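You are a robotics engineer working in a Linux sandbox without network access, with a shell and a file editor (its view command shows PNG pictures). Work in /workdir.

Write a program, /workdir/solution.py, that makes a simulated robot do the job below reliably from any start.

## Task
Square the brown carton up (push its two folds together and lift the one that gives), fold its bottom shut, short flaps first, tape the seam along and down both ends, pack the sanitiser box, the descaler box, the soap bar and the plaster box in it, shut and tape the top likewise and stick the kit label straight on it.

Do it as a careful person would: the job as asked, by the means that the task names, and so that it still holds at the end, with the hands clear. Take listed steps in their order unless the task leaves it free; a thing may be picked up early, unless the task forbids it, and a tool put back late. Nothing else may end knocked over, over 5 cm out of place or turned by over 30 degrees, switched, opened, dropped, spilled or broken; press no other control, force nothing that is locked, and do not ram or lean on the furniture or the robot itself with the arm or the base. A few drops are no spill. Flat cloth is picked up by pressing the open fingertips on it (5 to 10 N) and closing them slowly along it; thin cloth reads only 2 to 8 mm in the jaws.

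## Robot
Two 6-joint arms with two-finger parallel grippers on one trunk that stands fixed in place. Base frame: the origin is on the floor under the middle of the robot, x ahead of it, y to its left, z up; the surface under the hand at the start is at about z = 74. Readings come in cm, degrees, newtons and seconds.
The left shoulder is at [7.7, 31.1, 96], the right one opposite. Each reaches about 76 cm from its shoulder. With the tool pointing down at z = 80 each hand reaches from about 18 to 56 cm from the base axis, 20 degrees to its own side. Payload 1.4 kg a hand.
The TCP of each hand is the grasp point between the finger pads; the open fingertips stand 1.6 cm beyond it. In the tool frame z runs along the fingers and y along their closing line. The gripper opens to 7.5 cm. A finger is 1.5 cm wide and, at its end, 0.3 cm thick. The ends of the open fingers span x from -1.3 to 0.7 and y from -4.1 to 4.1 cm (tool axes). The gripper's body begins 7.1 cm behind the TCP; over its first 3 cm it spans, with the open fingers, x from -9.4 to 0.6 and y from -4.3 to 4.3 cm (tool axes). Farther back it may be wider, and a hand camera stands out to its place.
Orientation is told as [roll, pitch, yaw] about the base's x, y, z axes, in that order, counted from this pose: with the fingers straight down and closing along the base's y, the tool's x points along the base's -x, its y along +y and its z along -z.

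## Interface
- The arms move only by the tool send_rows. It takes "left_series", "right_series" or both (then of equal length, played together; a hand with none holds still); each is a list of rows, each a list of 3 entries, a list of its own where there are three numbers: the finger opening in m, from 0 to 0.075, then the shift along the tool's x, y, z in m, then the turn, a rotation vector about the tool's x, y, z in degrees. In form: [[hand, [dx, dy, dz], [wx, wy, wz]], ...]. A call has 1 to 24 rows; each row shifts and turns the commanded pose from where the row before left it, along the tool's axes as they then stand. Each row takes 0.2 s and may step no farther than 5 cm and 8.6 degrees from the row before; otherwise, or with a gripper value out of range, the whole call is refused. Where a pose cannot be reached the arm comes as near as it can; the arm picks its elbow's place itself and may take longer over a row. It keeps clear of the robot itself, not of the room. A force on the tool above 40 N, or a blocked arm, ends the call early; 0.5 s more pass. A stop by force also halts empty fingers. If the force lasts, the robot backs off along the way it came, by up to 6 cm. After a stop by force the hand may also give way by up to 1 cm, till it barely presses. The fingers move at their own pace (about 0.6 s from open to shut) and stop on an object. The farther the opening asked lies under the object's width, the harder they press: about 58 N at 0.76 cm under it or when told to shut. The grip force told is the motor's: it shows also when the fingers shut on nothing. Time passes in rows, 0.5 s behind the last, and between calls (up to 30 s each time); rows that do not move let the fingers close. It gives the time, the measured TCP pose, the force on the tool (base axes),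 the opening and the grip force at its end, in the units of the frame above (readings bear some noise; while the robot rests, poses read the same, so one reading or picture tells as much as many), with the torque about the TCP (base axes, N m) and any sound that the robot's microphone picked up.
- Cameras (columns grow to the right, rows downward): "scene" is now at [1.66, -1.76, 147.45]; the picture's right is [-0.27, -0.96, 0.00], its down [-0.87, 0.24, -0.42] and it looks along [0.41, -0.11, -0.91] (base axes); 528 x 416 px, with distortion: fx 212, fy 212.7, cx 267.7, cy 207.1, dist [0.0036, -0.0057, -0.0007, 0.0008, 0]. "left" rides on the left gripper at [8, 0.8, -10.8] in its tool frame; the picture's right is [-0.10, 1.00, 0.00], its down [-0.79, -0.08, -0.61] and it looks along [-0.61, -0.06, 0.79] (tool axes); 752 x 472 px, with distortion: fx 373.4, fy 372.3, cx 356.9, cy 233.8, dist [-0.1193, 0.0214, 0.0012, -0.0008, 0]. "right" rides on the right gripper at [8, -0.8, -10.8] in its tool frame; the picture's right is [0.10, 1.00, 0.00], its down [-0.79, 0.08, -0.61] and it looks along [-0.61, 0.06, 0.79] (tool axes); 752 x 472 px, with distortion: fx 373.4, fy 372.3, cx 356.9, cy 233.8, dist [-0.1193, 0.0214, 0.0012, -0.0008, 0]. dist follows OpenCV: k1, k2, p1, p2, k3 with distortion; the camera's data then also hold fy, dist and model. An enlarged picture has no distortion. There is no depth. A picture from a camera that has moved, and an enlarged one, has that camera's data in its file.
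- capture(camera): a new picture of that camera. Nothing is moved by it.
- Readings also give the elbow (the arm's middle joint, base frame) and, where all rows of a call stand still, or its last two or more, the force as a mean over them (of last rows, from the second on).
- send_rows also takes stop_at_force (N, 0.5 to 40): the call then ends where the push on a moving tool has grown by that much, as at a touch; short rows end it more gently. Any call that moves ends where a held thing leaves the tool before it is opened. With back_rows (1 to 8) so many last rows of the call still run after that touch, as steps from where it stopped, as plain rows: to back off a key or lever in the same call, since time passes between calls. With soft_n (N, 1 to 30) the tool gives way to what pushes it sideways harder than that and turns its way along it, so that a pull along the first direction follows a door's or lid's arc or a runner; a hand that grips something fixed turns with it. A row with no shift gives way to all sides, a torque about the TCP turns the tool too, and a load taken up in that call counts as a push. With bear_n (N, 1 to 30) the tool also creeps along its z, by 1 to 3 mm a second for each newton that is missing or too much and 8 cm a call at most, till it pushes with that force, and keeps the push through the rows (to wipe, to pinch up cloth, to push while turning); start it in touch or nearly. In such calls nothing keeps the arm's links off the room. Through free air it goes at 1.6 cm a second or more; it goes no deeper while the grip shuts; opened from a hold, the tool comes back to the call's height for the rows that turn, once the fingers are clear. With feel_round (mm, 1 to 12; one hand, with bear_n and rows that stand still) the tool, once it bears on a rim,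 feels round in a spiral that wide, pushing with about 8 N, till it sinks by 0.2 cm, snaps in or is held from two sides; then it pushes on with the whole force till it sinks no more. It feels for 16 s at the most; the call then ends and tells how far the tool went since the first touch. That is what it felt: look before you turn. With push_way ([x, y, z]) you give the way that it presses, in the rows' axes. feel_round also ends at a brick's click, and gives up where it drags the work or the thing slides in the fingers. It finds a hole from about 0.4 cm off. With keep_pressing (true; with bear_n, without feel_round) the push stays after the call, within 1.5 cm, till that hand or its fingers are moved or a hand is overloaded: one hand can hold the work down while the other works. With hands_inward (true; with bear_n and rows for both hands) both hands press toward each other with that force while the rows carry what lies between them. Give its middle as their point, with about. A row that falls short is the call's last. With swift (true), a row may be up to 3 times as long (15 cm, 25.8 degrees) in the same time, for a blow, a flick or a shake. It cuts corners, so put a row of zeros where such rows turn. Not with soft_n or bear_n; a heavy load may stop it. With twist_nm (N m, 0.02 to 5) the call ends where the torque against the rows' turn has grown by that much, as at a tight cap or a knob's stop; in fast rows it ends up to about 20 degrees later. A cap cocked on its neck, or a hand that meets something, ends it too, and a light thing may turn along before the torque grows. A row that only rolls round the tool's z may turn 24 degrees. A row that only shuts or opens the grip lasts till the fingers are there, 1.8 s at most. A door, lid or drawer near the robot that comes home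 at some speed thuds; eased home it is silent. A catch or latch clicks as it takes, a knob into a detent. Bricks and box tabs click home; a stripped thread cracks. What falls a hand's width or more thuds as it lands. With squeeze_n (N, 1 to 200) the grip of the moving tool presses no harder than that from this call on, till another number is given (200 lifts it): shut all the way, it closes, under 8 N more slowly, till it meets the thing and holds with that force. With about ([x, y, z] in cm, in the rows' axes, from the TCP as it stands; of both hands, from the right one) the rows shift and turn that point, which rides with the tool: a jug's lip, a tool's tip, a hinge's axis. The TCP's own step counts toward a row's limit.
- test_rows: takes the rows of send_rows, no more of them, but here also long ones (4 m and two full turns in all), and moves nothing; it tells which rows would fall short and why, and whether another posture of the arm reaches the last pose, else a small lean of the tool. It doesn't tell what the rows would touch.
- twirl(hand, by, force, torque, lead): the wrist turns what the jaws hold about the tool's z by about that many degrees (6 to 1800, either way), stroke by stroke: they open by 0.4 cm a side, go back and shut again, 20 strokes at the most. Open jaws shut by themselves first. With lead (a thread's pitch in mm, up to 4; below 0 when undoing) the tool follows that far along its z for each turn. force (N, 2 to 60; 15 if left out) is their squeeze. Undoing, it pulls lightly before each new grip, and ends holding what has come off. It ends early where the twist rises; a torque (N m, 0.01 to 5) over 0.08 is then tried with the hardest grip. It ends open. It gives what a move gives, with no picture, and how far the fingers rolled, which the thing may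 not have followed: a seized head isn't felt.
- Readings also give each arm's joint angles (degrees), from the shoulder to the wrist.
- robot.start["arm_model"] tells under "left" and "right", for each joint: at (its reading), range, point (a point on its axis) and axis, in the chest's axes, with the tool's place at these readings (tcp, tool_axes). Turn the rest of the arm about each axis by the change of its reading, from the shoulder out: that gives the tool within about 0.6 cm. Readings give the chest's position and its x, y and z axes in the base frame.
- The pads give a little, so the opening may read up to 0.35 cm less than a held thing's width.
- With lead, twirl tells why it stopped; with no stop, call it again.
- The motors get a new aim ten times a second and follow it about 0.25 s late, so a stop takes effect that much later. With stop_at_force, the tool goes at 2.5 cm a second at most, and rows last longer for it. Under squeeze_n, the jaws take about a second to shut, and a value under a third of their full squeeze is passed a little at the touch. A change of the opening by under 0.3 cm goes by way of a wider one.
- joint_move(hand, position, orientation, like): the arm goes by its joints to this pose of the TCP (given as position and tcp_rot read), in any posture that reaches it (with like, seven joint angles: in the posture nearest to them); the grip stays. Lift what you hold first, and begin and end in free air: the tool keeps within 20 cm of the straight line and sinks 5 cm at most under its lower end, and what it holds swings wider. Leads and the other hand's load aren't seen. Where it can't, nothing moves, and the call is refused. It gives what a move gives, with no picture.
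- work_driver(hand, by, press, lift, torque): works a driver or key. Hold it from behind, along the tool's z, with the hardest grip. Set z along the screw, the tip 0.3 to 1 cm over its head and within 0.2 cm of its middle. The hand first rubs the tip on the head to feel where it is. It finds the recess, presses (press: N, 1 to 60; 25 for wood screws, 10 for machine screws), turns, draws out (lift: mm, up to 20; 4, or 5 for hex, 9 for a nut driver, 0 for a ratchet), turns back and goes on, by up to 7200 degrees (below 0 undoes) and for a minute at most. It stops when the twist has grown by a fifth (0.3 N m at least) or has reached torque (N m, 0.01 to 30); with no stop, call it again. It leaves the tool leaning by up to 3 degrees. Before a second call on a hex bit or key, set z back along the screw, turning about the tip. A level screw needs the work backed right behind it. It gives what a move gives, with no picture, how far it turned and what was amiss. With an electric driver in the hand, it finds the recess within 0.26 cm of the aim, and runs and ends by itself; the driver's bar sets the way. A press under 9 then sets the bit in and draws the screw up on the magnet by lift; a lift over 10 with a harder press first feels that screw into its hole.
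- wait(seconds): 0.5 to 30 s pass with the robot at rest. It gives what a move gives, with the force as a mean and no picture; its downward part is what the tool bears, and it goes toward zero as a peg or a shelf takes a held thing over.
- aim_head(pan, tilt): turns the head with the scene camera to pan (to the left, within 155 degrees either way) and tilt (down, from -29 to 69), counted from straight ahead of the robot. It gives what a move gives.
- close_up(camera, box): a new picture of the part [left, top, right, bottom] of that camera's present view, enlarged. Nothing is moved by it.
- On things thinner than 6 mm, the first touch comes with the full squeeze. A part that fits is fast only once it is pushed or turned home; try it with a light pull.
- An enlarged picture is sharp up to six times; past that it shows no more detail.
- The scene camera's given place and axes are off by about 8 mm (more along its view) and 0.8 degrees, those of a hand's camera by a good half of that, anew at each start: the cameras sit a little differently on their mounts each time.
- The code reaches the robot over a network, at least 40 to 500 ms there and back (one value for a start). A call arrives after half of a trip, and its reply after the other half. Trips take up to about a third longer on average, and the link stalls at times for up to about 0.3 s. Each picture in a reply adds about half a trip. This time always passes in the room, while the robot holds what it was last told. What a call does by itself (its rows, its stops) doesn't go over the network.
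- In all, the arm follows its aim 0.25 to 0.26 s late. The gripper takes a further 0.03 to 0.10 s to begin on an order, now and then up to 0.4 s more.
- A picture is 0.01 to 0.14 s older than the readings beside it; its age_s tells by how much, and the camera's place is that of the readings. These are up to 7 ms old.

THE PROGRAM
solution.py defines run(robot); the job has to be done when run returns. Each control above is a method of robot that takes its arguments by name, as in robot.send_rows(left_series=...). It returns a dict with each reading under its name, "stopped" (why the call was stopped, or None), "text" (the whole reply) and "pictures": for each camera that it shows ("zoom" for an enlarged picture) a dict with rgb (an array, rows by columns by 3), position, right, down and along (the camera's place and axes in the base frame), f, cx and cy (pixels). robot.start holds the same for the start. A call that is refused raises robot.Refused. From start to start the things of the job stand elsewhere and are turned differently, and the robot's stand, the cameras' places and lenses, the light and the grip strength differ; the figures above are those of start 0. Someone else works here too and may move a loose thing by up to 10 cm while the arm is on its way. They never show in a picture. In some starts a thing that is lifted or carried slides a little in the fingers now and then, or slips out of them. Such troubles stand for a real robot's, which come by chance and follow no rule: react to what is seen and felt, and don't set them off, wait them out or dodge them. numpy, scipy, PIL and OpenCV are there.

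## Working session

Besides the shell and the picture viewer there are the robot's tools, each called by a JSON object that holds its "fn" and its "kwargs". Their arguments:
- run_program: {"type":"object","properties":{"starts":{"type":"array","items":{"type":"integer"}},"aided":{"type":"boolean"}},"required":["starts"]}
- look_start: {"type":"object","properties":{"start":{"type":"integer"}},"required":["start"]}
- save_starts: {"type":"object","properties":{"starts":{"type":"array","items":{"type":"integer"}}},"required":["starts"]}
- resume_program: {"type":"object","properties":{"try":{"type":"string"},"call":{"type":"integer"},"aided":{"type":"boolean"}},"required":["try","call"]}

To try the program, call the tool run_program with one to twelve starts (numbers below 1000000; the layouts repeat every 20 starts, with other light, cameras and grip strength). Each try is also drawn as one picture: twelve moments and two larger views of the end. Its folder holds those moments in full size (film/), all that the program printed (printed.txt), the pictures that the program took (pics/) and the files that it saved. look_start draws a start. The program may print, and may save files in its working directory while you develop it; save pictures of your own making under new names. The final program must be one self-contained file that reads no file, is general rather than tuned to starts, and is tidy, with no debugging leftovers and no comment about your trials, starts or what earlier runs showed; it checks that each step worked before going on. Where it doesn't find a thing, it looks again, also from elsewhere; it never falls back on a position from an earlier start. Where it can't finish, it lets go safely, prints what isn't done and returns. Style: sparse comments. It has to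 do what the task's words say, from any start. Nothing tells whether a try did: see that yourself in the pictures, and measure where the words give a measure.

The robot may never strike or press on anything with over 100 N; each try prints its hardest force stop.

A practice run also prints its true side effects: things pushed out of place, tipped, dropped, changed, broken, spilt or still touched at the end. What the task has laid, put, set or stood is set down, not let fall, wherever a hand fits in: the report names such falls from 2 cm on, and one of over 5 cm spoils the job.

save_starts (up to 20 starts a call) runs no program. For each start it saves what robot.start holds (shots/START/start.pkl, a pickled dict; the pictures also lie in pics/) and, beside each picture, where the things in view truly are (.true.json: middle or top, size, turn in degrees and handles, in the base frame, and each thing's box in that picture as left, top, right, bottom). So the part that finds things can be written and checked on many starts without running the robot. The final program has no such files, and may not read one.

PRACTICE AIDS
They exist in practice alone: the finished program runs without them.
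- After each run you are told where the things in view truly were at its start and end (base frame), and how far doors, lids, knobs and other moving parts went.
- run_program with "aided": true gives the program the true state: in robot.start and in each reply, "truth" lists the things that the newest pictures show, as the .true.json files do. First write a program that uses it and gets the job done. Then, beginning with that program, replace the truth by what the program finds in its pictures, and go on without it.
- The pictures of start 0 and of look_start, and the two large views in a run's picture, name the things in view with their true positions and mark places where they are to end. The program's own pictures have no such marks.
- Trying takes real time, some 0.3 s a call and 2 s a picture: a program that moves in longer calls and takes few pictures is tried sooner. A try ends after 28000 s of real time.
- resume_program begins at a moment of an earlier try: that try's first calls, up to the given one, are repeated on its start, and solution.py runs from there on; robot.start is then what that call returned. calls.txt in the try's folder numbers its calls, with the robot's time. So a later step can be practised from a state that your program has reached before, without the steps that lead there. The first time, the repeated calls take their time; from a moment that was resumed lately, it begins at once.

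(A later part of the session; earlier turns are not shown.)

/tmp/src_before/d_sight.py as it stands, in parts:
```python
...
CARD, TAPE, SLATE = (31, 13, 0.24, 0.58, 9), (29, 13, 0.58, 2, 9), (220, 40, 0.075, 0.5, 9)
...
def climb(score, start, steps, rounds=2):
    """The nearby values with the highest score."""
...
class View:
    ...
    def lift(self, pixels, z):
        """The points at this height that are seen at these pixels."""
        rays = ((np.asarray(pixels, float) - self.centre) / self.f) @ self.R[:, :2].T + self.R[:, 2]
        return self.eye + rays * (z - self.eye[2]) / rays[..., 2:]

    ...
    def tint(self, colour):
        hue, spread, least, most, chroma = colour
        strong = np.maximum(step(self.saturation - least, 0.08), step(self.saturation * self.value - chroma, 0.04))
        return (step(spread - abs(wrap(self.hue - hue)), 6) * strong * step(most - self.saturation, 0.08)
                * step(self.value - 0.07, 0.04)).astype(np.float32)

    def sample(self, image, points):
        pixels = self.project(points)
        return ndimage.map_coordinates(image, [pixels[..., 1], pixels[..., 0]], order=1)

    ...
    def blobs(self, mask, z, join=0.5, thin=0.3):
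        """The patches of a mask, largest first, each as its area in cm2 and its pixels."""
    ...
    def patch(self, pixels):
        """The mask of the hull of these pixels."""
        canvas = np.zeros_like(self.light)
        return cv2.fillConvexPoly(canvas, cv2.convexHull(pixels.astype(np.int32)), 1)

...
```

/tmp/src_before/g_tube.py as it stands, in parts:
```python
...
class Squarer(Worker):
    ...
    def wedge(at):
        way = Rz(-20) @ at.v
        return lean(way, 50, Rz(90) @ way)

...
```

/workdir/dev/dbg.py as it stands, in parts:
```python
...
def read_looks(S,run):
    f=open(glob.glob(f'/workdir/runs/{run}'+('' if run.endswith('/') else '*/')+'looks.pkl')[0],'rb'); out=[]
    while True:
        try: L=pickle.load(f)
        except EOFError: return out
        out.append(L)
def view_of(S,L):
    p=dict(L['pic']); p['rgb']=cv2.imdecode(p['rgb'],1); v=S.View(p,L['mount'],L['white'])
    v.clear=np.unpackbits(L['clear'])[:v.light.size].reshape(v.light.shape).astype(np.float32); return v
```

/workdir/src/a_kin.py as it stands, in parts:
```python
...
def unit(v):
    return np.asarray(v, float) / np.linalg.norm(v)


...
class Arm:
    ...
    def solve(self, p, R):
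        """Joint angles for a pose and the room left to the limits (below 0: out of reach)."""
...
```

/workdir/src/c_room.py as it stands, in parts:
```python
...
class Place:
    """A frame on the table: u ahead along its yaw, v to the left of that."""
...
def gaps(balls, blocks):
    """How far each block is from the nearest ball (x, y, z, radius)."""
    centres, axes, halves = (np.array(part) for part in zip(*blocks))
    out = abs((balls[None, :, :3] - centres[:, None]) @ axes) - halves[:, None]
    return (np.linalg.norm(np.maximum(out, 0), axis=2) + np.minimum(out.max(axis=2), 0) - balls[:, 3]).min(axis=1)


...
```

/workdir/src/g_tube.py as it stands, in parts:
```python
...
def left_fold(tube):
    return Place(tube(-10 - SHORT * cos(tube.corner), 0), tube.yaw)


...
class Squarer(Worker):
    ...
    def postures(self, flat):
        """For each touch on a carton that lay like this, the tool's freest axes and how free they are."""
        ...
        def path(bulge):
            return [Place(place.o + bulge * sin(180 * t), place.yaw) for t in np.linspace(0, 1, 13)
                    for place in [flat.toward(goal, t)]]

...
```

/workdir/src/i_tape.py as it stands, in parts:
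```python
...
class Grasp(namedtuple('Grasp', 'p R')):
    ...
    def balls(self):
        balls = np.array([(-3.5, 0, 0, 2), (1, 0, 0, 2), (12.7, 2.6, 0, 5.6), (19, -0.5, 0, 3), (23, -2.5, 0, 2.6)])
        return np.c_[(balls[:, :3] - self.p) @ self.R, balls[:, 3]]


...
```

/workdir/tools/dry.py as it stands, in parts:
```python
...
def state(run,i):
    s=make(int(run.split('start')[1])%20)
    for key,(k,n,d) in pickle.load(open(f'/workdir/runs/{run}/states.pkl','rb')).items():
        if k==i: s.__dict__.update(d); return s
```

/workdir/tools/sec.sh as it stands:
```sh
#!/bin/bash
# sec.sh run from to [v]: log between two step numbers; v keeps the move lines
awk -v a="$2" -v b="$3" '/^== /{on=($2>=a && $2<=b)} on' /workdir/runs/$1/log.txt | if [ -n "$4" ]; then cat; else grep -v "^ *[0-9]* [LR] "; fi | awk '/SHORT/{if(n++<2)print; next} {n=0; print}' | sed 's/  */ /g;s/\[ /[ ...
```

```bash
cd /workdir; cat src/g_tube.py
```

```text
# ---------------------------------------------------------------- from the flat carton to a standing tube

def left_fold(tube):
    return Place(tube(-10 - SHORT * cos(tube.corner), 0), tube.yaw)


def thin(toward, angle):
    """Tool axes that lean over the flat side of the fingers."""
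    return lean(toward, angle, Rz(90) @ toward)


class Squarer(Worker):
    """Squares the flat carton up and stands it on its top end."""

    FLAT = Place((46, -19), -92)
    BARE = ('table', 'carton', 'arm')

    def __init__(self, robot):
        super().__init__(robot)
        self.spot = None

    def room(self, points, skip=()):
        """How near points come to the things, the board under the goods included."""
        board = [good.block((-6.3, 6.3), (-4.5, 4.5), (-9, BOARD)) for good in self.board]
        points = np.reshape(points, (-1, 3))
        return min(gaps(np.c_[points, np.zeros(len(points))], board).min(), self.gap(points, skip))

    def inside(self, points):
        """How far the outermost of these points lies behind the table's front edge."""
        return self.edge.local(points)[..., 0].min()

    def grip_card(self, *names):
        self.move(hold=3, squeeze_n=200, **{name: self.hands[name].goal._replace(grip=0) for name in names})
        self.call('wait', seconds=0.5)
        if not all(0.1 < self.hands[name].opening < 0.6 for name in names):
            raise Trouble('a flap is not in the jaws as it should be')

    def postures(self, flat):
        """For each touch on a carton that lay like this, the tool's freest axes and how free they are."""
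        at = left_fold(flat)
        out = Rz(-12) @ (at(15.2, -2) - self.left.arm.base) * vec(1, 1, 0)
        touches = [(LEFT, [(16.5, -10.2, 0.3), (16, -13.3, 2.2)],
                    [thin(Rz(turn) @ at.v, angle) for turn in (-20, -30) for angle in (50, 44, 39)]),
                   (RIGHT, [(23, -12, 0), (23, -9.4, 5.6)], [thin(at.v, angle) for angle in (38, 30)]),
                   (LEFT, [(15.2, -2, 1)], [lean(out, angle, Rz(45) @ -out) for angle in (30, 38, 44)]),
                   (RIGHT, [(35.5, -4, 0)], [thin(-at.u, angle) for angle in (20, 10)]),
                   (RIGHT, [(20, -4, 13)], [thin(-at.u, angle) for angle in (18, 28)])]
        for name, spots, options in touches:
            yield max(((min(8, self.ease(name, [tip(at(*spot), R) for spot in spots], self.BARE)), R) for R in options),
                      key=lambda pair: pair[0])

    def flat_ease(self, flat, least=-10):
        """How freely a flat carton that lay here could be opened."""
        at = left_fold(flat)
        ease = min(8, 5 * self.inside([at(23, -14.5), at(36.5, -4)]),
                   4 * self.room(flat.outline((-17.3, 17.3), (-12.2, 12.2)), self.BARE) + 3)
        postures = self.postures(flat)
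        for _ in range(5):
            if ease > least:
                ease = min(ease, next(postures)[0])
        return ease

    def best_flat(self):
        best = (-np.inf, None)
        places = [Place((x, y), yaw) for x in range(36, 53) for y in range(-36, -7, 2) for yaw in range(-115, -69, 5)]
        for cost, place in sorted(((0.12 * norm(place.o - self.FLAT.o) + 0.06 * abs(place.yaw - self.FLAT.yaw), place)
                                   for place in places), key=lambda pair: pair[0]):
            if 8 - cost > best[0]:
                worth = self.flat_ease(self.carton.changed(place), best[0] + cost) - cost
                best = max(best, (worth, place), key=lambda pair: pair[0])
        return self.carton.changed(best[1])

    def lay_out(self):
        """Slides the flat carton to where both hands can work on it."""
        self.park()
        self.see_flat()
        goal = None
        for stroke in range(6):
            ease = self.flat_ease(self.carton) if abs(wrap(self.carton.yaw - self.FLAT.yaw)) < 26 else -np.inf
            if ease > 4:
                return
            goal = goal or self.best_flat()
            if ease > min(5, self.flat_ease(goal) - 3) - stroke:
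                return
            self.slide(goal)
            self.see_flat()
        raise Trouble('the flat carton does not slide into place')

    def slide(self, goal):
        """One stroke toward a place, with two fingertips pressed on the flat carton."""
        flat, skip = self.carton, self.BARE

        def path(bulge):
            return [Place(place.o + bulge * sin(180 * t), place.yaw) for t in np.linspace(0, 1, 13)
                    for place in [flat.toward(goal, t)]]

        def free(bulge):
            gap = [min(self.room(place.outline((-17.3, 17.3), (-12.2, 12.2)), skip), self.inside(place.o) - 8, 2)
                   for place in path(bulge)]
            return min(gap[2:-1]) + np.mean(gap) - 0.03 * norm(bulge)
        places = path(max((vec(x, y, 0) for x in range(-12, 7, 3) for y in range(-9, 10, 3)), key=free))
        places = [place for place in places if abs(place.yaw - flat.yaw) < 58]
        middle = places[len(places) // 2]

        def ways(name, spot, angle, press=0.0):
            toward = middle(*spot) - self.hands[name].arm.base
            R = lean(vec(*toward[:2], 0) + 25 * self.hands[name].arm.side * Y, angle, -X)
            points = [place(*spot, 0.9) for place in places]
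            drags = [0.45 * press * unit(b - a + 1e-9) for a, b in zip(points, points[1:])]
            return [tip(point, R, drag - press * Z, 0) for point, drag in zip(points, [ZERO] + drags)]

        def worth(name, spot, angle):
            track = ways(name, spot, angle)
            return (min(10, self.ease(name, track[::3] + track[-1:], skip), 3 * self.inside([w.p for w in track]) - 3)
                    - 0.08 * angle - 0.25 * norm(middle(*spot) - middle.o + 8 * self.hands[name].arm.side * Y))
        spots = [(a, b) for a in (-14, -10, -6, 2, 6, 10, 14) for b in (-9, -4, 0, 4, 9)]
        best = {name: {spot: max((worth(name, spot, angle), angle) for angle in (20, 30, 42)) for spot in spots}
                for name in HANDS}
        pairs = [(a, b) for a in spots for b in spots if (middle(*a) - middle(*b))[1] > 11
                 and all((place(*a) - place(*b))[1] > 8 for place in places)]
        pair = max(pairs, key=lambda pair: min(best[LEFT][pair[0]][0], best[RIGHT][pair[1]][0])
                   + 0.2 * (best[LEFT][pair[0]][0] + best[RIGHT][pair[1]][0]))
        tracks = {name: ways(name, spot, best[name][spot][1], 7) for name, spot in zip(HANDS, pair)}
        for name, track in tracks.items():
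            self.travel(name, Way(track[0].p + 3 * Z, track[0].R, grip=0))
        self.confirm_carton()
        self.move(step=1, hold=1, **{name: [Way(track[0].p), track[0]] for name, track in tracks.items()})
        self.move(step=1.2, hold=2, **{name: track[1:] for name, track in tracks.items()})
        self.move(step=1.5, **{name: [Way(hand.p), Way(hand.p + 5 * Z)] for name, hand in self.hands.items()})
        self.keep(flat.changed(places[-1]))
        self.park()

    def crack(self):
        """Bends the upper long flap of the bottom end up, so that a finger can pin the one below it."""
        self.lay_out()
        at = left_fold(self.carton)
        _, prying, holding, _, _ = (R for _, R in self.postures(self.carton))
        push, upright = unit(at(15.2, -2) - at(23, -12)), thin(at.v, 0)

        def hold(force):
            return tip(at(15.2, -2, 1.5), holding, -11 * Z - force * push)

        def finger(b, z, R, force=ZERO):
            return tip(at(23, b, z), R, force, 0)

        def lifting(angle):
            along, up = np.interp(angle, (0, 35, 65), (5, 3, 2)), np.interp(angle, (0, 13, 80), (0, 3.5, 7))
            force = along * (push * cos(angle) - Z * sin(angle)) + up * (push * sin(angle) + Z * cos(angle))
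            return finger(-5 - 6.8 * cos(angle), 0.4 + 6.8 * sin(angle), prying, force)
        self.travel(LEFT, tip(at(15.2, -2, 4), holding, grip=0))
        self.travel(RIGHT, finger(-13.9, 1.5, upright), hold=2)
        self.settle(*HANDS)
        self.confirm_carton()
        self.touch(RIGHT, finger(-13.9, -1, upright))
        table = at.local(self.right.fingertip)[2]
        self.move(left=tip(at(15.2, -2, 1.7), holding), step=1)
        self.move(left=[hold(0), hold(3)], step=0.7)
        for above in 0.3, 0.5:
            self.move(right=[finger(-13.7, table + above, upright), finger(-12.3, table + above, upright, 3 * push)],
                      step=0.5, hold=1)
            edge = at.local(self.right.fingertip)[1]
            if edge > -13.1:
                break
        if not -13.3 < edge < -11.3:
            raise Trouble("the fingertip has not found the flap's edge")
        self.move(right=finger(edge + 0.4, table + 0.1, prying, 5 * push), step=1)
        self.move(right=[lifting(angle) for angle in (6, 13, 20, 28, 36, 43, 50)], step=0.7)
        self.call('wait', seconds=3)
        self.move(right=finger(-12.5, 3.6, prying), step=1)
        self.move(left=[tip(at(15.2, -2, 1.5), holding), tip(at(10, 0, 8), holding)],
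                  right=finger(-14, 8, thin(at.v, 15)), step=2)
        self.park()
        if self.see_carton(self.carton.changed(flaps={PORT: -25}), flaps=[PORT]).flaps[PORT] > -14:
            raise Trouble('the flap did not come up')

    def open_up(self):
        """Pins the lower layer, pushes the right fold toward the left one and lifts it."""
        self.park()
        seeing = {'flaps': [PORT], 'corners': (3.5, 25, 50, 70, 90)}
        carton = self.see_carton(**seeing)
        if carton.corner > 45:
            return
        at = left_fold(carton)
        wedge, _, _, low, high = (R for _, R in self.postures(carton))
        push = unit(at(16.5, -9) - at(34, -4))

        def pin(force=ZERO):
            return tip(at(16.5, -10.2, 0.3), wedge, force - 12 * Z)

        def lifting(angle, effort=1.0):
            up, along = push * sin(angle) + Z * cos(angle), push * cos(angle) - Z * sin(angle)
            force = np.interp(angle, (0, 45, 90), (5, 4, 1)) * along + np.interp(angle, (0, 25, 135), (1, 3, 4)) * up
            point = at(20 + 14 * cos(angle) + np.interp(angle, (0, 60), (0, 0.4)), -4,
                       0.35 + 14 * sin(angle) - np.interp(angle, (0, 15, 90), (0.5, 1, 1.5)))
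            R = low if angle < 20 else thin(-at.u, 12) if angle < 70 else high
            return tip(point, R, effort * force, 0)
        if carton.corner < 12:
            first = [tip(at(35.5, -4, 4), low, grip=0), tip(at(35.5, -4, 0.1), low), tip(at(34, -4, 0.1), low, 5 * push)]
        else:
            start = lifting(carton.corner, 0)
            first = [start._replace(p=start.p + 3 * at.u + 2 * Z), start._replace(p=start.p + at.u), start]
        self.travel(LEFT, tip(at(14, -13.3, 8), wedge, grip=0))
        self.travel(RIGHT, first[0])
        self.move(left=tip(at(16, -13.3, 2.2), wedge), right=first[0])
        self.settle(*HANDS)
        self.confirm_carton()
        self.move(left=[tip(at(16.5, -10.2, 1), wedge), pin(10 * Z)], right=first[1], step=1)
        self.move(left=pin(), step=1)
        self.move(left=pin(-3 * push), right=first[2], step=0.5)
        self.move(right=[lifting(angle) for angle in (10, 25, 45, 65, 85, 97) if angle > carton.corner], step=0.8)
        self.call('wait', seconds=3)
        self.move(right=[lifting(angle, 0) for angle in (90, 75, 60, 45)], step=1)
        self.move(left=[tip(at(16.5, -10.2, 0.6), wedge), tip(at(16, -14, 4), wedge)], step=1)
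        self.keep(carton.changed(Place(at(10 + SHORT * cos(62), 0), at.yaw), 62))
        self.park()
        if self.see_carton(**seeing).corner < 45:
            raise Trouble('the carton has not opened')

    def choose_spot(self):
        """Where the carton will stand: in good reach of both hands, with room round it."""
        def worth(spot):
            skip = ('carton', 'gun', 'stand')
            free = min(self.room(spot.outline((-12, 12), (-9, 9)), skip) - 1,
                       self.gap(spot.outline((-14, 4), (-9, 15), 5), skip),
                       self.gap(spot.outline((0, 20), (-4, 4), 8), skip),
                       self.inside(spot(-7.5, 0)))
            return 3 * min(free, 1.5) - 0.3 * norm(spot.o - vec(43, -18, TABLE))
        spots = [Place((x, y), np.interp(y, (-26, -17), (-31, -24))) for x in range(38, 49) for y in range(-27, -14)]
        self.spot = max(spots, key=worth)

    def stand(self):
        """Takes the tube by its bent flap and stands it, bottom end up, on the spot."""
        self.park()
        standing = self.carton.changed(self.spot, stance=INVERTED)
        guesses = [self.carton, standing if self.carton.stance == LYING else self.carton.changed(stance=LYING)]
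        tube = self.see_carton(*guesses, flaps=[PORT])
        if tube.stance == INVERTED:
            return
        out = Z * cos(tube.flaps[PORT]) - Y * sin(tube.flaps[PORT])
        standing = tube.changed(self.spot, stance=INVERTED)
        corners = (tube.solids().reshape(-1, 3) - tube.middle) @ tube.axes

        def poses(lift):
            between = []
            for t in np.linspace(0, 1, 9):
                place = tube.toward(standing, t)
                R = place.R @ Rx(90 - 90 * t)
                between.append((place(0, 0, lift - (corners @ R[2]).min()), R))
            return [(tube.middle, tube.axes)] + between + [(standing.middle, standing.axes)]
        path = max(map(poses, (2, 4, 6, 9)),
                   key=lambda path: min(1.5, self.room([p + corners @ R.T for p, R in path[2:-2]], ('carton',))))

        def ways(slant, shift):
            pinch = shift * X + SHORT * vec(cos(tube.corner), sin(tube.corner), 0) + 5.05 * Z + 4.6 * out
            axes = frame(X * sin(slant) - out * cos(slant), -X)
            held = [Way(p + R @ pinch, R @ axes, grip=0) for p, R in path]
            clear = [Way(p + R @ (pinch + 3.5 * out - 5 * axes[:, 2]), R @ axes, grip=4) for p, R in (path[0], path[-1])]
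            return clear[:1] + held + clear[1:]
        name, *grasp = max(itertools.product(HANDS, (60, 50, 40, 30, 20, 0), (-3, -6.5)),
                           key=lambda option: self.ease(option[0], ways(*option[1:]), ('carton', 'arm')))
        before, first, *carried, last, after = ways(*grasp)
        self.travel(name, before)
        self.confirm_carton()
        self.go(name, first._replace(grip=4), step=1.5, hold=2)
        self.settle(name)
        self.grip_card(name)
        self.go(name, carried, step=2, hold=2)
        self.settle(name)
        self.go(name, raised(last, -0.4), step=0.7, hold=2)
        self.set_grip(name, 4)
        self.go(name, after, step=1.5)
        self.keep(standing)
        self.park()
        if self.see_carton(standing, tube, flaps=[PORT]).stance != INVERTED:
            raise Trouble('the tube does not stand')
```

```bash
cd /workdir; sed -n 256,356p src/e_things.py; tools/sec.sh 115_start45 2 3 | cut -c1-170; tools/sec.sh 115_start59 2 2 v | cut -c1-150 | grep -B3 -A3 SHORT | head -14; python tools/looks.py 115_start41/ 3 20b 21b 22b 23b 24b 25b
```

```text
def find_label(view):
    """The place of the label, with u from its free end into its slate blue feeder, against which it shows."""
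    z, slate = TABLE + LABEL_HEIGHT, view.tint(SLATE) * (view.value < 0.45)
    sides = [([(a, 3 * side, 0) for a in np.linspace(-1.5, 4, 12)], side * Y) for side in (-1, 1)]
    sides.append(([(4.5, b, 0) for b in np.linspace(-2.5, 2.5, 12)], X))

    def across(image, pose, offset):
        points = np.array([np.array(points) + offset * out for points, out in sides])
        return view.sample(image, vec(*pose[:2], z) + points @ Rz(pose[2]).T)

    def contrast(pose, width=0.2):
        return (across(view.light, pose, -width) - across(view.light, pose, width)).mean()
    for area, pixels in view.blobs(slate, z, 0.8, 0.8):
        paper = np.argwhere(view.patch(pixels) * (view.value > 0.55))[:, ::-1]
        if 30 < area < 260 and len(paper):
            middle = view.lift(paper.mean(axis=0), z)
            starts = [np.r_[(middle - back * Rz(yaw) @ X)[:2], yaw] for yaw in range(-180, 180, 10) for back in (0, 1, 2)]
            pose = climb(contrast, max(starts, key=lambda pose: contrast(pose, 0.8)), (0.4, 0.4, 4), 3)
            if across(slate, pose, 0.8).mean(axis=1).min() > 0.5 and across(view.value, pose, -0.4).mean(axis=1).min() > 0.55:
                return max((Place(pose, wrap(pose[2] + turn)) for turn in (0, 180)),
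                           key=lambda place: view.share(slate, [place.outline((5.5, 9), (-5, 5), LABEL_HEIGHT)]))
    return None


def find_paper(view, guess, z, tilt=0.0):
    """The place of the label over the carton, whose colour shows round its rim."""
    rim = [((a, 3 * side, 0), side * Y) for side in (-1, 1) for a in np.linspace(-4, 4, 12)]
    rim += [((4.5 * side, b, 0), side * X) for side in (-1, 1) for b in np.linspace(-2.5, 2.5, 6)]
    points, out = (np.array(part) for part in zip(*rim))
    colour = np.minimum(view.saturation, 0.4)

    def contrast(pose, width=0.2):
        inner, outer = (vec(*pose[:2], z) + (points + by * out) @ (Rz(pose[2]) @ Ry(tilt)).T for by in (-width, width))
        seen = view.sample(view.clear, inner) * view.sample(view.clear, outer)
        return seen @ (view.sample(colour, outer) - view.sample(colour, inner)) / max(seen.sum(), 12)
    starts = [np.r_[guess(a, b)[:2], guess.yaw + turn] for a in range(-3, 4) for b in np.arange(-2, 2.1, 0.5)
              for turn in range(-15, 16, 5)]
    pose = climb(contrast, max(starts, key=lambda pose: contrast(pose, 0.5)), (0.4, 0.3, 3), 3)
    return Place(pose, pose[2]) if contrast(pose) > 0.12 else None


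def find_step(view, places, half):
    """Of these places, the one along whose v the table's plane most clearly turns brighter toward u."""
    across = np.linspace(-half, half, 40)[:, None]

    def contrast(place):
        near, far = (place(a, 0) + across * place.v for a in (-0.7, 0.7))
        seen = view.sample(view.clear, near) * view.sample(view.clear, far)
        return np.mean(seen * np.clip(view.sample(view.light, far) - view.sample(view.light, near), -0.2, 0.2))
    best = max(places, key=contrast)
    return best if contrast(best) > 0.06 else None


def find_edge(view, carton):
    """The table's front edge; the robot's own stand hides one that is very near."""
    places = [Place((x, carton.o[1]), yaw) for x in np.arange(20, carton.o[0] - 7, 0.5) for yaw in range(-6, 7, 2)]
    return (places and find_step(view, places, 30)) or Place((19, 0), 0)


def find_wall(view, gun):
    """The foot of the wall to the right of the gun; where none shows, one is taken to be near."""
    places = [Place((60, y), yaw) for y in gun.o[1] - np.arange(14, 45, 0.5) for yaw in range(-96, -83, 2)]
    return find_step(view, places, 14) or Place((60, gun.o[1] - 25), -90)


def find_leaflet(view):
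    """The middle of the foot of the leaflet that stands on the table, found by its drawings of cartons."""
    drawings = [view.lift(pixels, TABLE) for area, pixels in view.blobs(view.tint((27, 14, 0.3, 2, 9)), TABLE, 1, 1.2)
                if 12 < area < 130]
    if len(drawings) < 2:
        return None
    lowest = sorted(drawings, key=lambda points: points[:, 0].min())[:2]
    x, y = lowest[0][:, 0].min(), 0.93 * np.mean([points[:, 1].mean() for points in lowest])
    places = [Place((x - back, y), yaw) for back in np.arange(-3, 9, 0.5) for yaw in range(-30, 31, 2)]
    return find_step(view, places, 16) or Place((x - 4, y), 0)


FINGERTIP = np.array([(x, y * thick, z) for z, thick, back in ((1.3, 0.3, -0.5), (-1.4, 0.65, -3.0))
                      for x in (0.6, back) for y in (-1, 1)])


def find_fingertip(view, p, R, within):
    """The pixel at which the TCP of a shut hand shows, or None; both edges of its dark grey tip must stand out."""
    scale, apex = view.scale(p), view.project(p + 1.3 * R[:, 2])
    finger = view.cover([p + FINGERTIP @ R.T])
    rim = np.ones((int(0.6 * scale) | 1,) * 2, np.uint8)
    offsets = np.dstack(np.indices(finger.shape)[::-1]) - apex
    near = np.linalg.norm(offsets, axis=2) < 2 * scale
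    outside, inside = (cv2.dilate(finger, rim) - finger) * near, (finger - cv2.erode(finger, rim)) * near
    left, top, width, height = cv2.boundingRect(outside)
    way = offsets[inside > 0].mean(axis=0)
    side = offsets @ vec(-way[1], way[0]) > 0
    tone = np.minimum(view.light, np.log(0.55)) + np.clip(2 * view.saturation - 0.3, 0, 0.5)
    score = 1.0
    for half in side, ~side:
        kernel = sum(sign * (part * half) / (part * half).sum() for sign, part in ((1.0, outside), (-1.0, inside)))
        contrast = cv2.matchTemplate(tone.astype(np.float32),
                                     kernel[top:top + height, left:left + width].astype(np.float32), cv2.TM_CCORR)
        score = score * np.sqrt(np.maximum(contrast, 0))
    rows, columns = np.indices(score.shape)
== 2 crack call 55 t 104
 flat#29 lyi [32 -27 -92 4 0 0 0 0] m=0.95 err [0.2 -0.3 0] 0.8 2.0 [0, 0, -, 0]
 flat#31 lyi [44 -20 -99 4 0 0 0 0] m=0.95 err [0 -0.2 -0.1] 0.2 2.0 [-, 0, -, -]
 see#33 lyi [44 -20 -99 4 0 -18 0 0] m=0.98 err [0 -0.2 -0.2] 0.5 2.0 [-, -18, 0, -]
 settle l8>2 r5>1
== 3 open_up call 88 t 189
 see#34 lyi [44 -20 -98 4 0 -18 0 0] m=0.98 err [0 -0.2 -0.2] 0.4 2.0 [-, -18, 0, -]
 93 left SHORT: row 2 (row 2: the arm would meet the robot's body; short by 1.5 cm and 0.0 degrees)
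 94 left SHORT: row 1 (row 1: the arm would meet the robot's body; short by 2.0 cm and 0.0 degrees)
 see#36 lyi [44 -20 -98 4 0 -6 0 0] m=0.98 err [0 -0.3 -0.2] 0.1 2.0 [-, -8, 1, -]
!! open up, try 1: the carton has not opened
 see#37 lyi [44 -20 -98 4 0 -7 0 0] m=0.98 err [0 -0.3 -0.2] 0.3 2.0 [-, -8, 1, -]
 120 left SHORT: row 2 (row 2: the arm would meet the robot's body; short by 2.1 cm and 1.0 degrees)
 121 left SHORT: row 1 (row 1: the arm would meet the robot's body; short by 2.1 cm and 0.0 degrees)
!! open up, try 2: an arm does not get past the robot itself
 see#38 lyi [44 -20 -98 4 0 -7 0 0] m=0.98 err [0 -0.3 -0.2] 0.3 2.0 [-, -8, 1, -]
 134 left SHORT: row 2 (row 2: the arm would meet the robot's body; short by 2.1 cm and 1.0 degrees)
 135 left SHORT: row 1 (row 1: the arm would meet the robot's body; short by 2.0 cm and 0.0 degrees)
!! open up, try 3: an arm does not get past the robot itself
GAVE UP 'open up' failed 3 times
 69 R [44.9 -16 79.2] err [-0.6 -0.1 -0.1] [0 1 0] F [-1 0 1] o 0.0 ld 1.0 bw=178 C[37.8 -12.3 73.3] 16 up[-0.1 1 0.2]
 71 L [31.3 -3.9 76.2] err [-0.5 0 0.5] [0 1 0] F [1 3 14] o 0.0 ld 4.4 bw=178 C[37.8 -12.3 73.3] 16 up[-0.1 1 0.2]
 71 R [44.9 -16 76.2] err [-0.4 0 0.4] [0 1 0] F [-1 -2 13] o 0.0 ld 3.8
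 72 left SHORT: row 4 (row 4: the arm would meet the robot's body; short by 0.7 cm and 1.0 degrees)
 73 left SHORT: row 1 (row 1: the arm would meet the robot's body; short by 0.3 cm and 0.0 degrees)
 78 L [33 -6.4 76.2] err [1.9 0.3 0.5] [-1 0 0] F [-4 0 9] o 0.0 ld 3.2 bw=178 C[32.1 -17.1 73.3] -37 up[0.7 0.7 0.2]
 78 R [31.7 -24.9 76.2] err [1.1 0.1 0.5] [0 -3 0] F [2 4 6] o 0.0 ld 3.4
 79 L [34.9 -6.1 81.7] err [1.7 0.8 -0.5] [0 1 -1] F [-1 0 -1] o 0.0 ld 2.6 bw=178 C[32.6 -16.9 73.3] -42 up[0.8 0.6 0.2]
--
 86 R [35.9 -28 79.2] err [-0.8 -0.1 -0.1] [0 2 0] F [0 0 1] o 0.0 ld 0.8 bw=178 C[32.6 -16.9 73.3] -42 up[0.8 0.6 0.2]
 88 L [31.8 -9.6 76.1] err [-0.6 0 0.5] [0 1 0] F [-1 3 13] o 0.0 ld 5.8 bw=178 C[32.6 -16.9 73.3] -42 up[0.8 0.6 0.2]
 88 R [35.9 -28 76.2] err [-0.5 0 0.4] [0 1 0] F [-1 -2 17] o 0.0 ld 2.4
 89 left SHORT: row 2 (row 2: the arm would meet the robot's body; short by 0.9 cm and 1.0 degrees)
 90 left SHORT: row 1 (row 1: the arm would meet the robot's body; short by 0.4 cm and 0.0 degrees)
```

View /workdir/view/a.png

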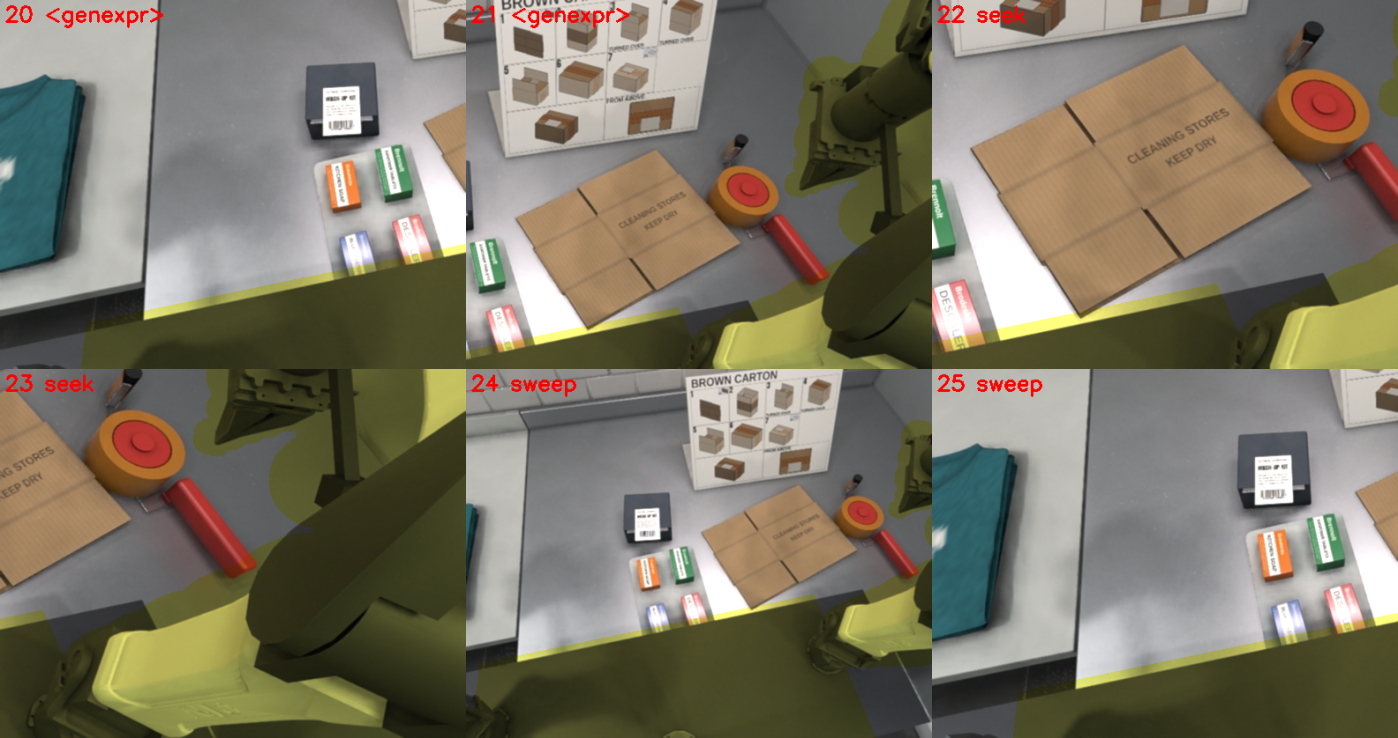

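```bash
cd /workdir; cat > /tmp/c.py <<'E'
import sys; sys.path.insert(0,'/workdir/tools'); sys.path.insert(0,'/workdir/dev')
from dry import *
def show(s,n,w,tag=''):
    h=s.hands[n]; q,room=h.arm.solve(w.p,w.R); out=[]
    for qq in q,h.aim(w,q):
        b=s.balls(n,qq,w.grip or 0); g=[gaps(x[None],s.things['stand']).min() for x in b]; i=np.argmin(g); out+=[round(g[i],1),i,b[i]]
    print(tag,q.round(),round(room),*out)
for st in 45,41,46,48,50,52,53,54,55,56,58,59:
    s=state(f'115_start{st}',3)
    if not s: continue
    at=left_fold(s.carton); P=list(s.postures(s.carton)); wedge=P[0][1]; push=unit(at(16.5,-9)-at(34,-4))
    show(s,LEFT,tip(at(16.5,-10.2,.3),wedge,-3*push-12*Z),f'{st} {s.carton.values[:3].round()} e{P[0][0]:.0f} lean{np.degrees(np.arccos(-wedge[2,2])):.0f}')
E
python /tmp/c.py; grep -c "robot's body" runs/11[345]_*/log.txt | grep -v ":0"; cat > /tmp/l.py <<'E'
import sys; sys.path.insert(0,'/workdir/tools'); sys.path.insert(0,'/workdir/dev')
from looks import *
print(SLATE)
Ls=dbg.read_looks(S,'115_start41/'); v=dbg.view_of(S,Ls[19]); t=Ls[19]['T']['kit label']; pl=Place(t['centre'],t['yaw']+90)
hsv=cv2.cvtColor(v.rgb.astype(np.float32),cv2.COLOR_RGB2HSV)
for a,b in (7,0),(7,4),(2,4.3),(2,-4.3),(-1,4.3),(-1,-4.3): print(a,b,[round(float(v.sample(np.ascontiguousarray(hsv[...,k]),pl(a,b,7.5)[None])[0]),2) for k in range(3)])
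slate=v.tint(SLATE)*(v.value<.45); print([(round(a)) for a,_ in v.blobs(slate,81.5,.8,.8)])
E
python /tmp/l.py; sed -n 1,75p src/d_sight.py
```

```text
45 [ 44. -20. -99.] e3 lean39 [ 73.  55.  89.   2. 111. -62.] 41 3.4 47 [ 21.1 -10.6  94.5   5. ] 1.5 47 [ 20.6 -10.   91.    5. ]
runs/114_start25/log.txt:5
runs/114_start34/log.txt:5
runs/115_start45/log.txt:8
runs/115_start54/log.txt:84
runs/115_start58/log.txt:2
runs/115_start59/log.txt:15
(220, 40, 0.075, 0.5, 9)
7 0 [221.05, 0.15, 0.3]
7 4 [218.11, 0.12, 0.31]
2 4.3 [218.35, 0.13, 0.3]
2 -4.3 [220.44, 0.14, 0.3]
-1 4.3 [225.41, 0.08, 0.29]
-1 -4.3 [225.41, 0.11, 0.29]
[86, 0]


# ---------------------------------------------------------------- pictures

# hue, its spread, least and most saturation, and a chroma that is enough under a highlight
CARD, TAPE, SLATE = (31, 13, 0.24, 0.58, 9), (29, 13, 0.58, 2, 9), (220, 40, 0.075, 0.5, 9)
RED, GREEN = (0, 14, 0.45, 2, 0.13), (140, 30, 0.33, 2, 0.1)
BLUE, ORANGE = (222, 22, 0.45, 2, 0.12), (24, 11, 0.56, 2, 0.36)
GREY = 0.42


def step(x, width):
    return np.clip(0.5 + x / width, 0, 1)


def cuboid(centre, R, half):
    return centre + np.array([(i, j, k) for i in (-1, 1) for j in (-1, 1) for k in (-1, 1)]) * half @ R.T


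def climb(score, start, steps, rounds=2):
    """The nearby values with the highest score."""
    best = np.array(start, float)
    for k in range(rounds):
        simplex = best + np.vstack([0 * best, np.diag(steps) * (-0.5) ** k])
        best = optimize.minimize(lambda x: -score(x), best, method='Nelder-Mead',
                                 options={'initial_simplex': simplex, 'maxfev': 45 * len(best), 'xatol': 0.03,
                                          'fatol': np.inf}).x
    return best


def white_of(rgb):
    """The colour that grey has in a picture of a mostly grey room."""
    pixels = np.asarray(rgb, float).reshape(-1, 3)
    pixels = pixels[(pixels.min(axis=1) > 40) & (pixels.max(axis=1) < 245)]
    light = pixels.mean(axis=1, keepdims=True)
    return np.median(pixels / light, axis=0) * np.median(light) / GREY


class View:
    """A picture, with its colour cast taken out and its camera's pose corrected for the mount."""

    def __init__(self, picture, mount=np.zeros(6), white=255.0):
        self.picture = picture
        self.rgb = cv2.GaussianBlur((np.asarray(picture['rgb']) / white).astype(np.float32), (0, 0), 0.7)
        self.hue, self.saturation, self.value = cv2.split(cv2.cvtColor(self.rgb, cv2.COLOR_RGB2HSV))
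        self.light = np.log(self.rgb.mean(axis=2) + 0.03)
        self.clear = np.ones_like(self.light)
        self.size = vec(*self.light.shape[::-1])
        self.f, self.centre = picture['f'], vec(picture['cx'], picture['cy'])
        self.remount(mount)

    def remount(self, mount):
        axes = frame(vec(*self.picture['along']), vec(*self.picture['right']))
        self.eye, self.R = self.picture['position'] + axes @ mount[:3], axes @ rot(mount[3:])
        return self

    def project(self, points):
        local = (np.asarray(points, float) - self.eye) @ self.R
        return self.centre + self.f * local[..., :2] / np.maximum(local[..., 2:], 1)

    def scale(self, point):
        """Pixels for each cm at this point."""
        return self.f / max(1, (point - self.eye) @ self.R[:, 2])

    def lift(self, pixels, z):
        """The points at this height that are seen at these pixels."""
        rays = ((np.asarray(pixels, float) - self.centre) / self.f) @ self.R[:, :2].T + self.R[:, 2]
        return self.eye + rays * (z - self.eye[2]) / rays[..., 2:]

    def box(self, points):
        """The part of the picture round these points, in the picture's own shape."""
        pixels = self.project(points)
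        low, high = pixels.min(axis=0), pixels.max(axis=0)
        half = min(0.5, ((high - low) / self.size).max() / 2) * self.size
        middle = np.clip((low + high) / 2, half, self.size - half)Traceback (most recent call last):
  File "/tmp/c.py", line 9, in <module>
    s=state(f'115_start{st}',3)
  File "/workdir/tools/dry.py", line 81, in state
    for key,(k,n,d) in pickle.load(open(f'/workdir/runs/{run}/states.pkl','rb')).items():
                                   ~~~~^^^^^^^^^^^^^^^^^^^^^^^^^^^^^^^^^^^^^^^^
FileNotFoundError: [Errno 2] No such file or directory: '/workdir/runs/115_start41/states.pkl'
```

```bash
cd /workdir; sed -i 's/for st in 45,41,/for st in 45,/' /tmp/c.py; python /tmp/c.py; cat >> /tmp/l.py <<'E'
z=81.5
sides = [([(a, 3 * side, 0) for a in np.linspace(-1.5, 4, 12)], side * Y) for side in (-1, 1)]
sides.append(([(4.5, b, 0) for b in np.linspace(-2.5, 2.5, 12)], X))
def across(image, pose, offset):
    points = np.array([np.array(points) + offset * out for points, out in sides])
    return v.sample(image, vec(*pose[:2], z) + points @ Rz(pose[2]).T)
pose=np.r_[pl.o[:2],pl.yaw]
print(across(slate,pose,.8).mean(1),across(v.value,pose,-.4).mean(1))
for area,pixels in v.blobs(slate,z,.8,.8)[:1]:
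    m=v.patch(pixels); paper=np.argwhere(m*(v.value>.55))[:,::-1]; print(area,len(paper),v.lift(paper.mean(0),z),pose)
    middle=v.lift(paper.mean(0),z)
    contrast=lambda pose,w=.2:(across(v.light,pose,-w)-across(v.light,pose,w)).mean()
    starts = [np.r_[(middle - back * Rz(yaw) @ X)[:2], yaw] for yaw in range(-180, 180, 10) for back in (0, 1, 2)]
    p=climb(contrast, max(starts, key=lambda pose: contrast(pose, 0.8)), (0.4, 0.4, 4), 3); print(p,contrast(p),contrast(pose),across(slate,p,.8).mean(1),across(v.value,p,-.4).mean(1))
E
python /tmp/l.py | tail -3; sed -n 75,151p src/d_sight.py | grep -n "def " 
```

```text
45 [ 44. -20. -99.] e3 lean39 [ 73.  55.  89.   2. 111. -62.] 41 3.4 47 [ 21.1 -10.6  94.5   5. ] 1.5 47 [ 20.6 -10.   91.    5. ]
46 [ 47. -20. -85.] e8 lean39 [ 71.  69.  59.  23. 117. -51.] 14 5.3 47 [ 23.2 -16.4  94.8   5. ] 3.6 47 [ 22.8 -15.8  90.4   5. ]
48 [ 47. -18. -87.] e8 lean39 [ 67.  69.  61.  23. 119. -47.] 15 5.4 47 [ 23.2 -15.4  94.9   5. ] 3.5 47 [ 22.7 -14.9  90.7   5. ]
50 [ 47. -15. -82.] e8 lean39 [ 70.  62.  72.  22. 122. -40.] 24 5.8 45 [ 24.6 -17.1  88.3   4.5] 4.1 47 [ 23.2 -13.8  91.5   5. ]
52 [ 47. -22. -91.] e8 lean39 [ 71.  72.  54.  27. 119. -48.] 11 5.6 47 [ 23.4 -17.6  94.9   5. ] 3.7 48 [ 21.1 -11.9  93.4   4.2]
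53 [ 48. -25. -89.] e8 lean44 [ 70.  76.  49.  19. 117. -58.] 8 5.1 47 [ 23.6 -18.1  93.3   5. ] 2.8 49 [19.3 -7.  94.3  4.2]
54 [ 45. -19. -80.] e6 lean39 [ 73.  68.  60.  26. 120. -44.] 15 4.3 45 [ 23.1 -20.4  88.3   4.5] 2.7 47 [ 21.9 -16.8  90.8   5. ]
55 [ 46. -14. -84.] e7 lean39 [ 69.  60.  77.  17. 121. -42.] 29 4.6 45 [ 23.4 -15.7  88.3   4.5] 2.9 47 [ 21.9 -12.3  91.6   5. ]
56 [ 47. -24. -94.] e8 lean44 [ 71.  69.  64.  10. 115. -61.] 17 4.0 47 [ 22.5 -15.6  93.1   5. ] 2.4 48 [ 20.3 -10.   92.3   4.2]
58 [ 48. -18. -98.] e8 lean44 [ 67.  59.  86.  -2. 116. -60.] 38 4.8 47 [ 23.4 -10.1  93.2   5. ] 3.4 47 [22.7 -9.4 89.7  5. ]
59 [ 48. -16. -78.] e8 lean44 [ 70.  71.  58.  27. 128. -37.] 13 5.3 47 [ 23.6 -16.7  94.    5. ] 3.8 48 [ 21.5 -11.   93.2   4.2]
[0.9 0.9 1. ] [0.9 0.8 0.8]
85.87862847165515 2121 [43.8 -1.5 81.5] [43.7 -1.6 -7. ]
[ 43.8  -1.5 172.6] 1.2497835 0.52823997 [0.8 0.8 0. ] [0.9 0.9 0.9]
4:    def tint(self, colour):
10:    def sample(self, image, points):
14:    def cover(self, solids):
22:    def hide(self, solids=(), balls=()):
28:    def total(self, image, solids):
32:    def share(self, mask, solids):
36:    def blobs(self, mask, z, join=0.5, thin=0.3):
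47:    def patch(self, pixels):
52:    def centred(self, solids_of, pose, pixels, z):
61:    def edges(self):
69:        def strength(points, ways):
```

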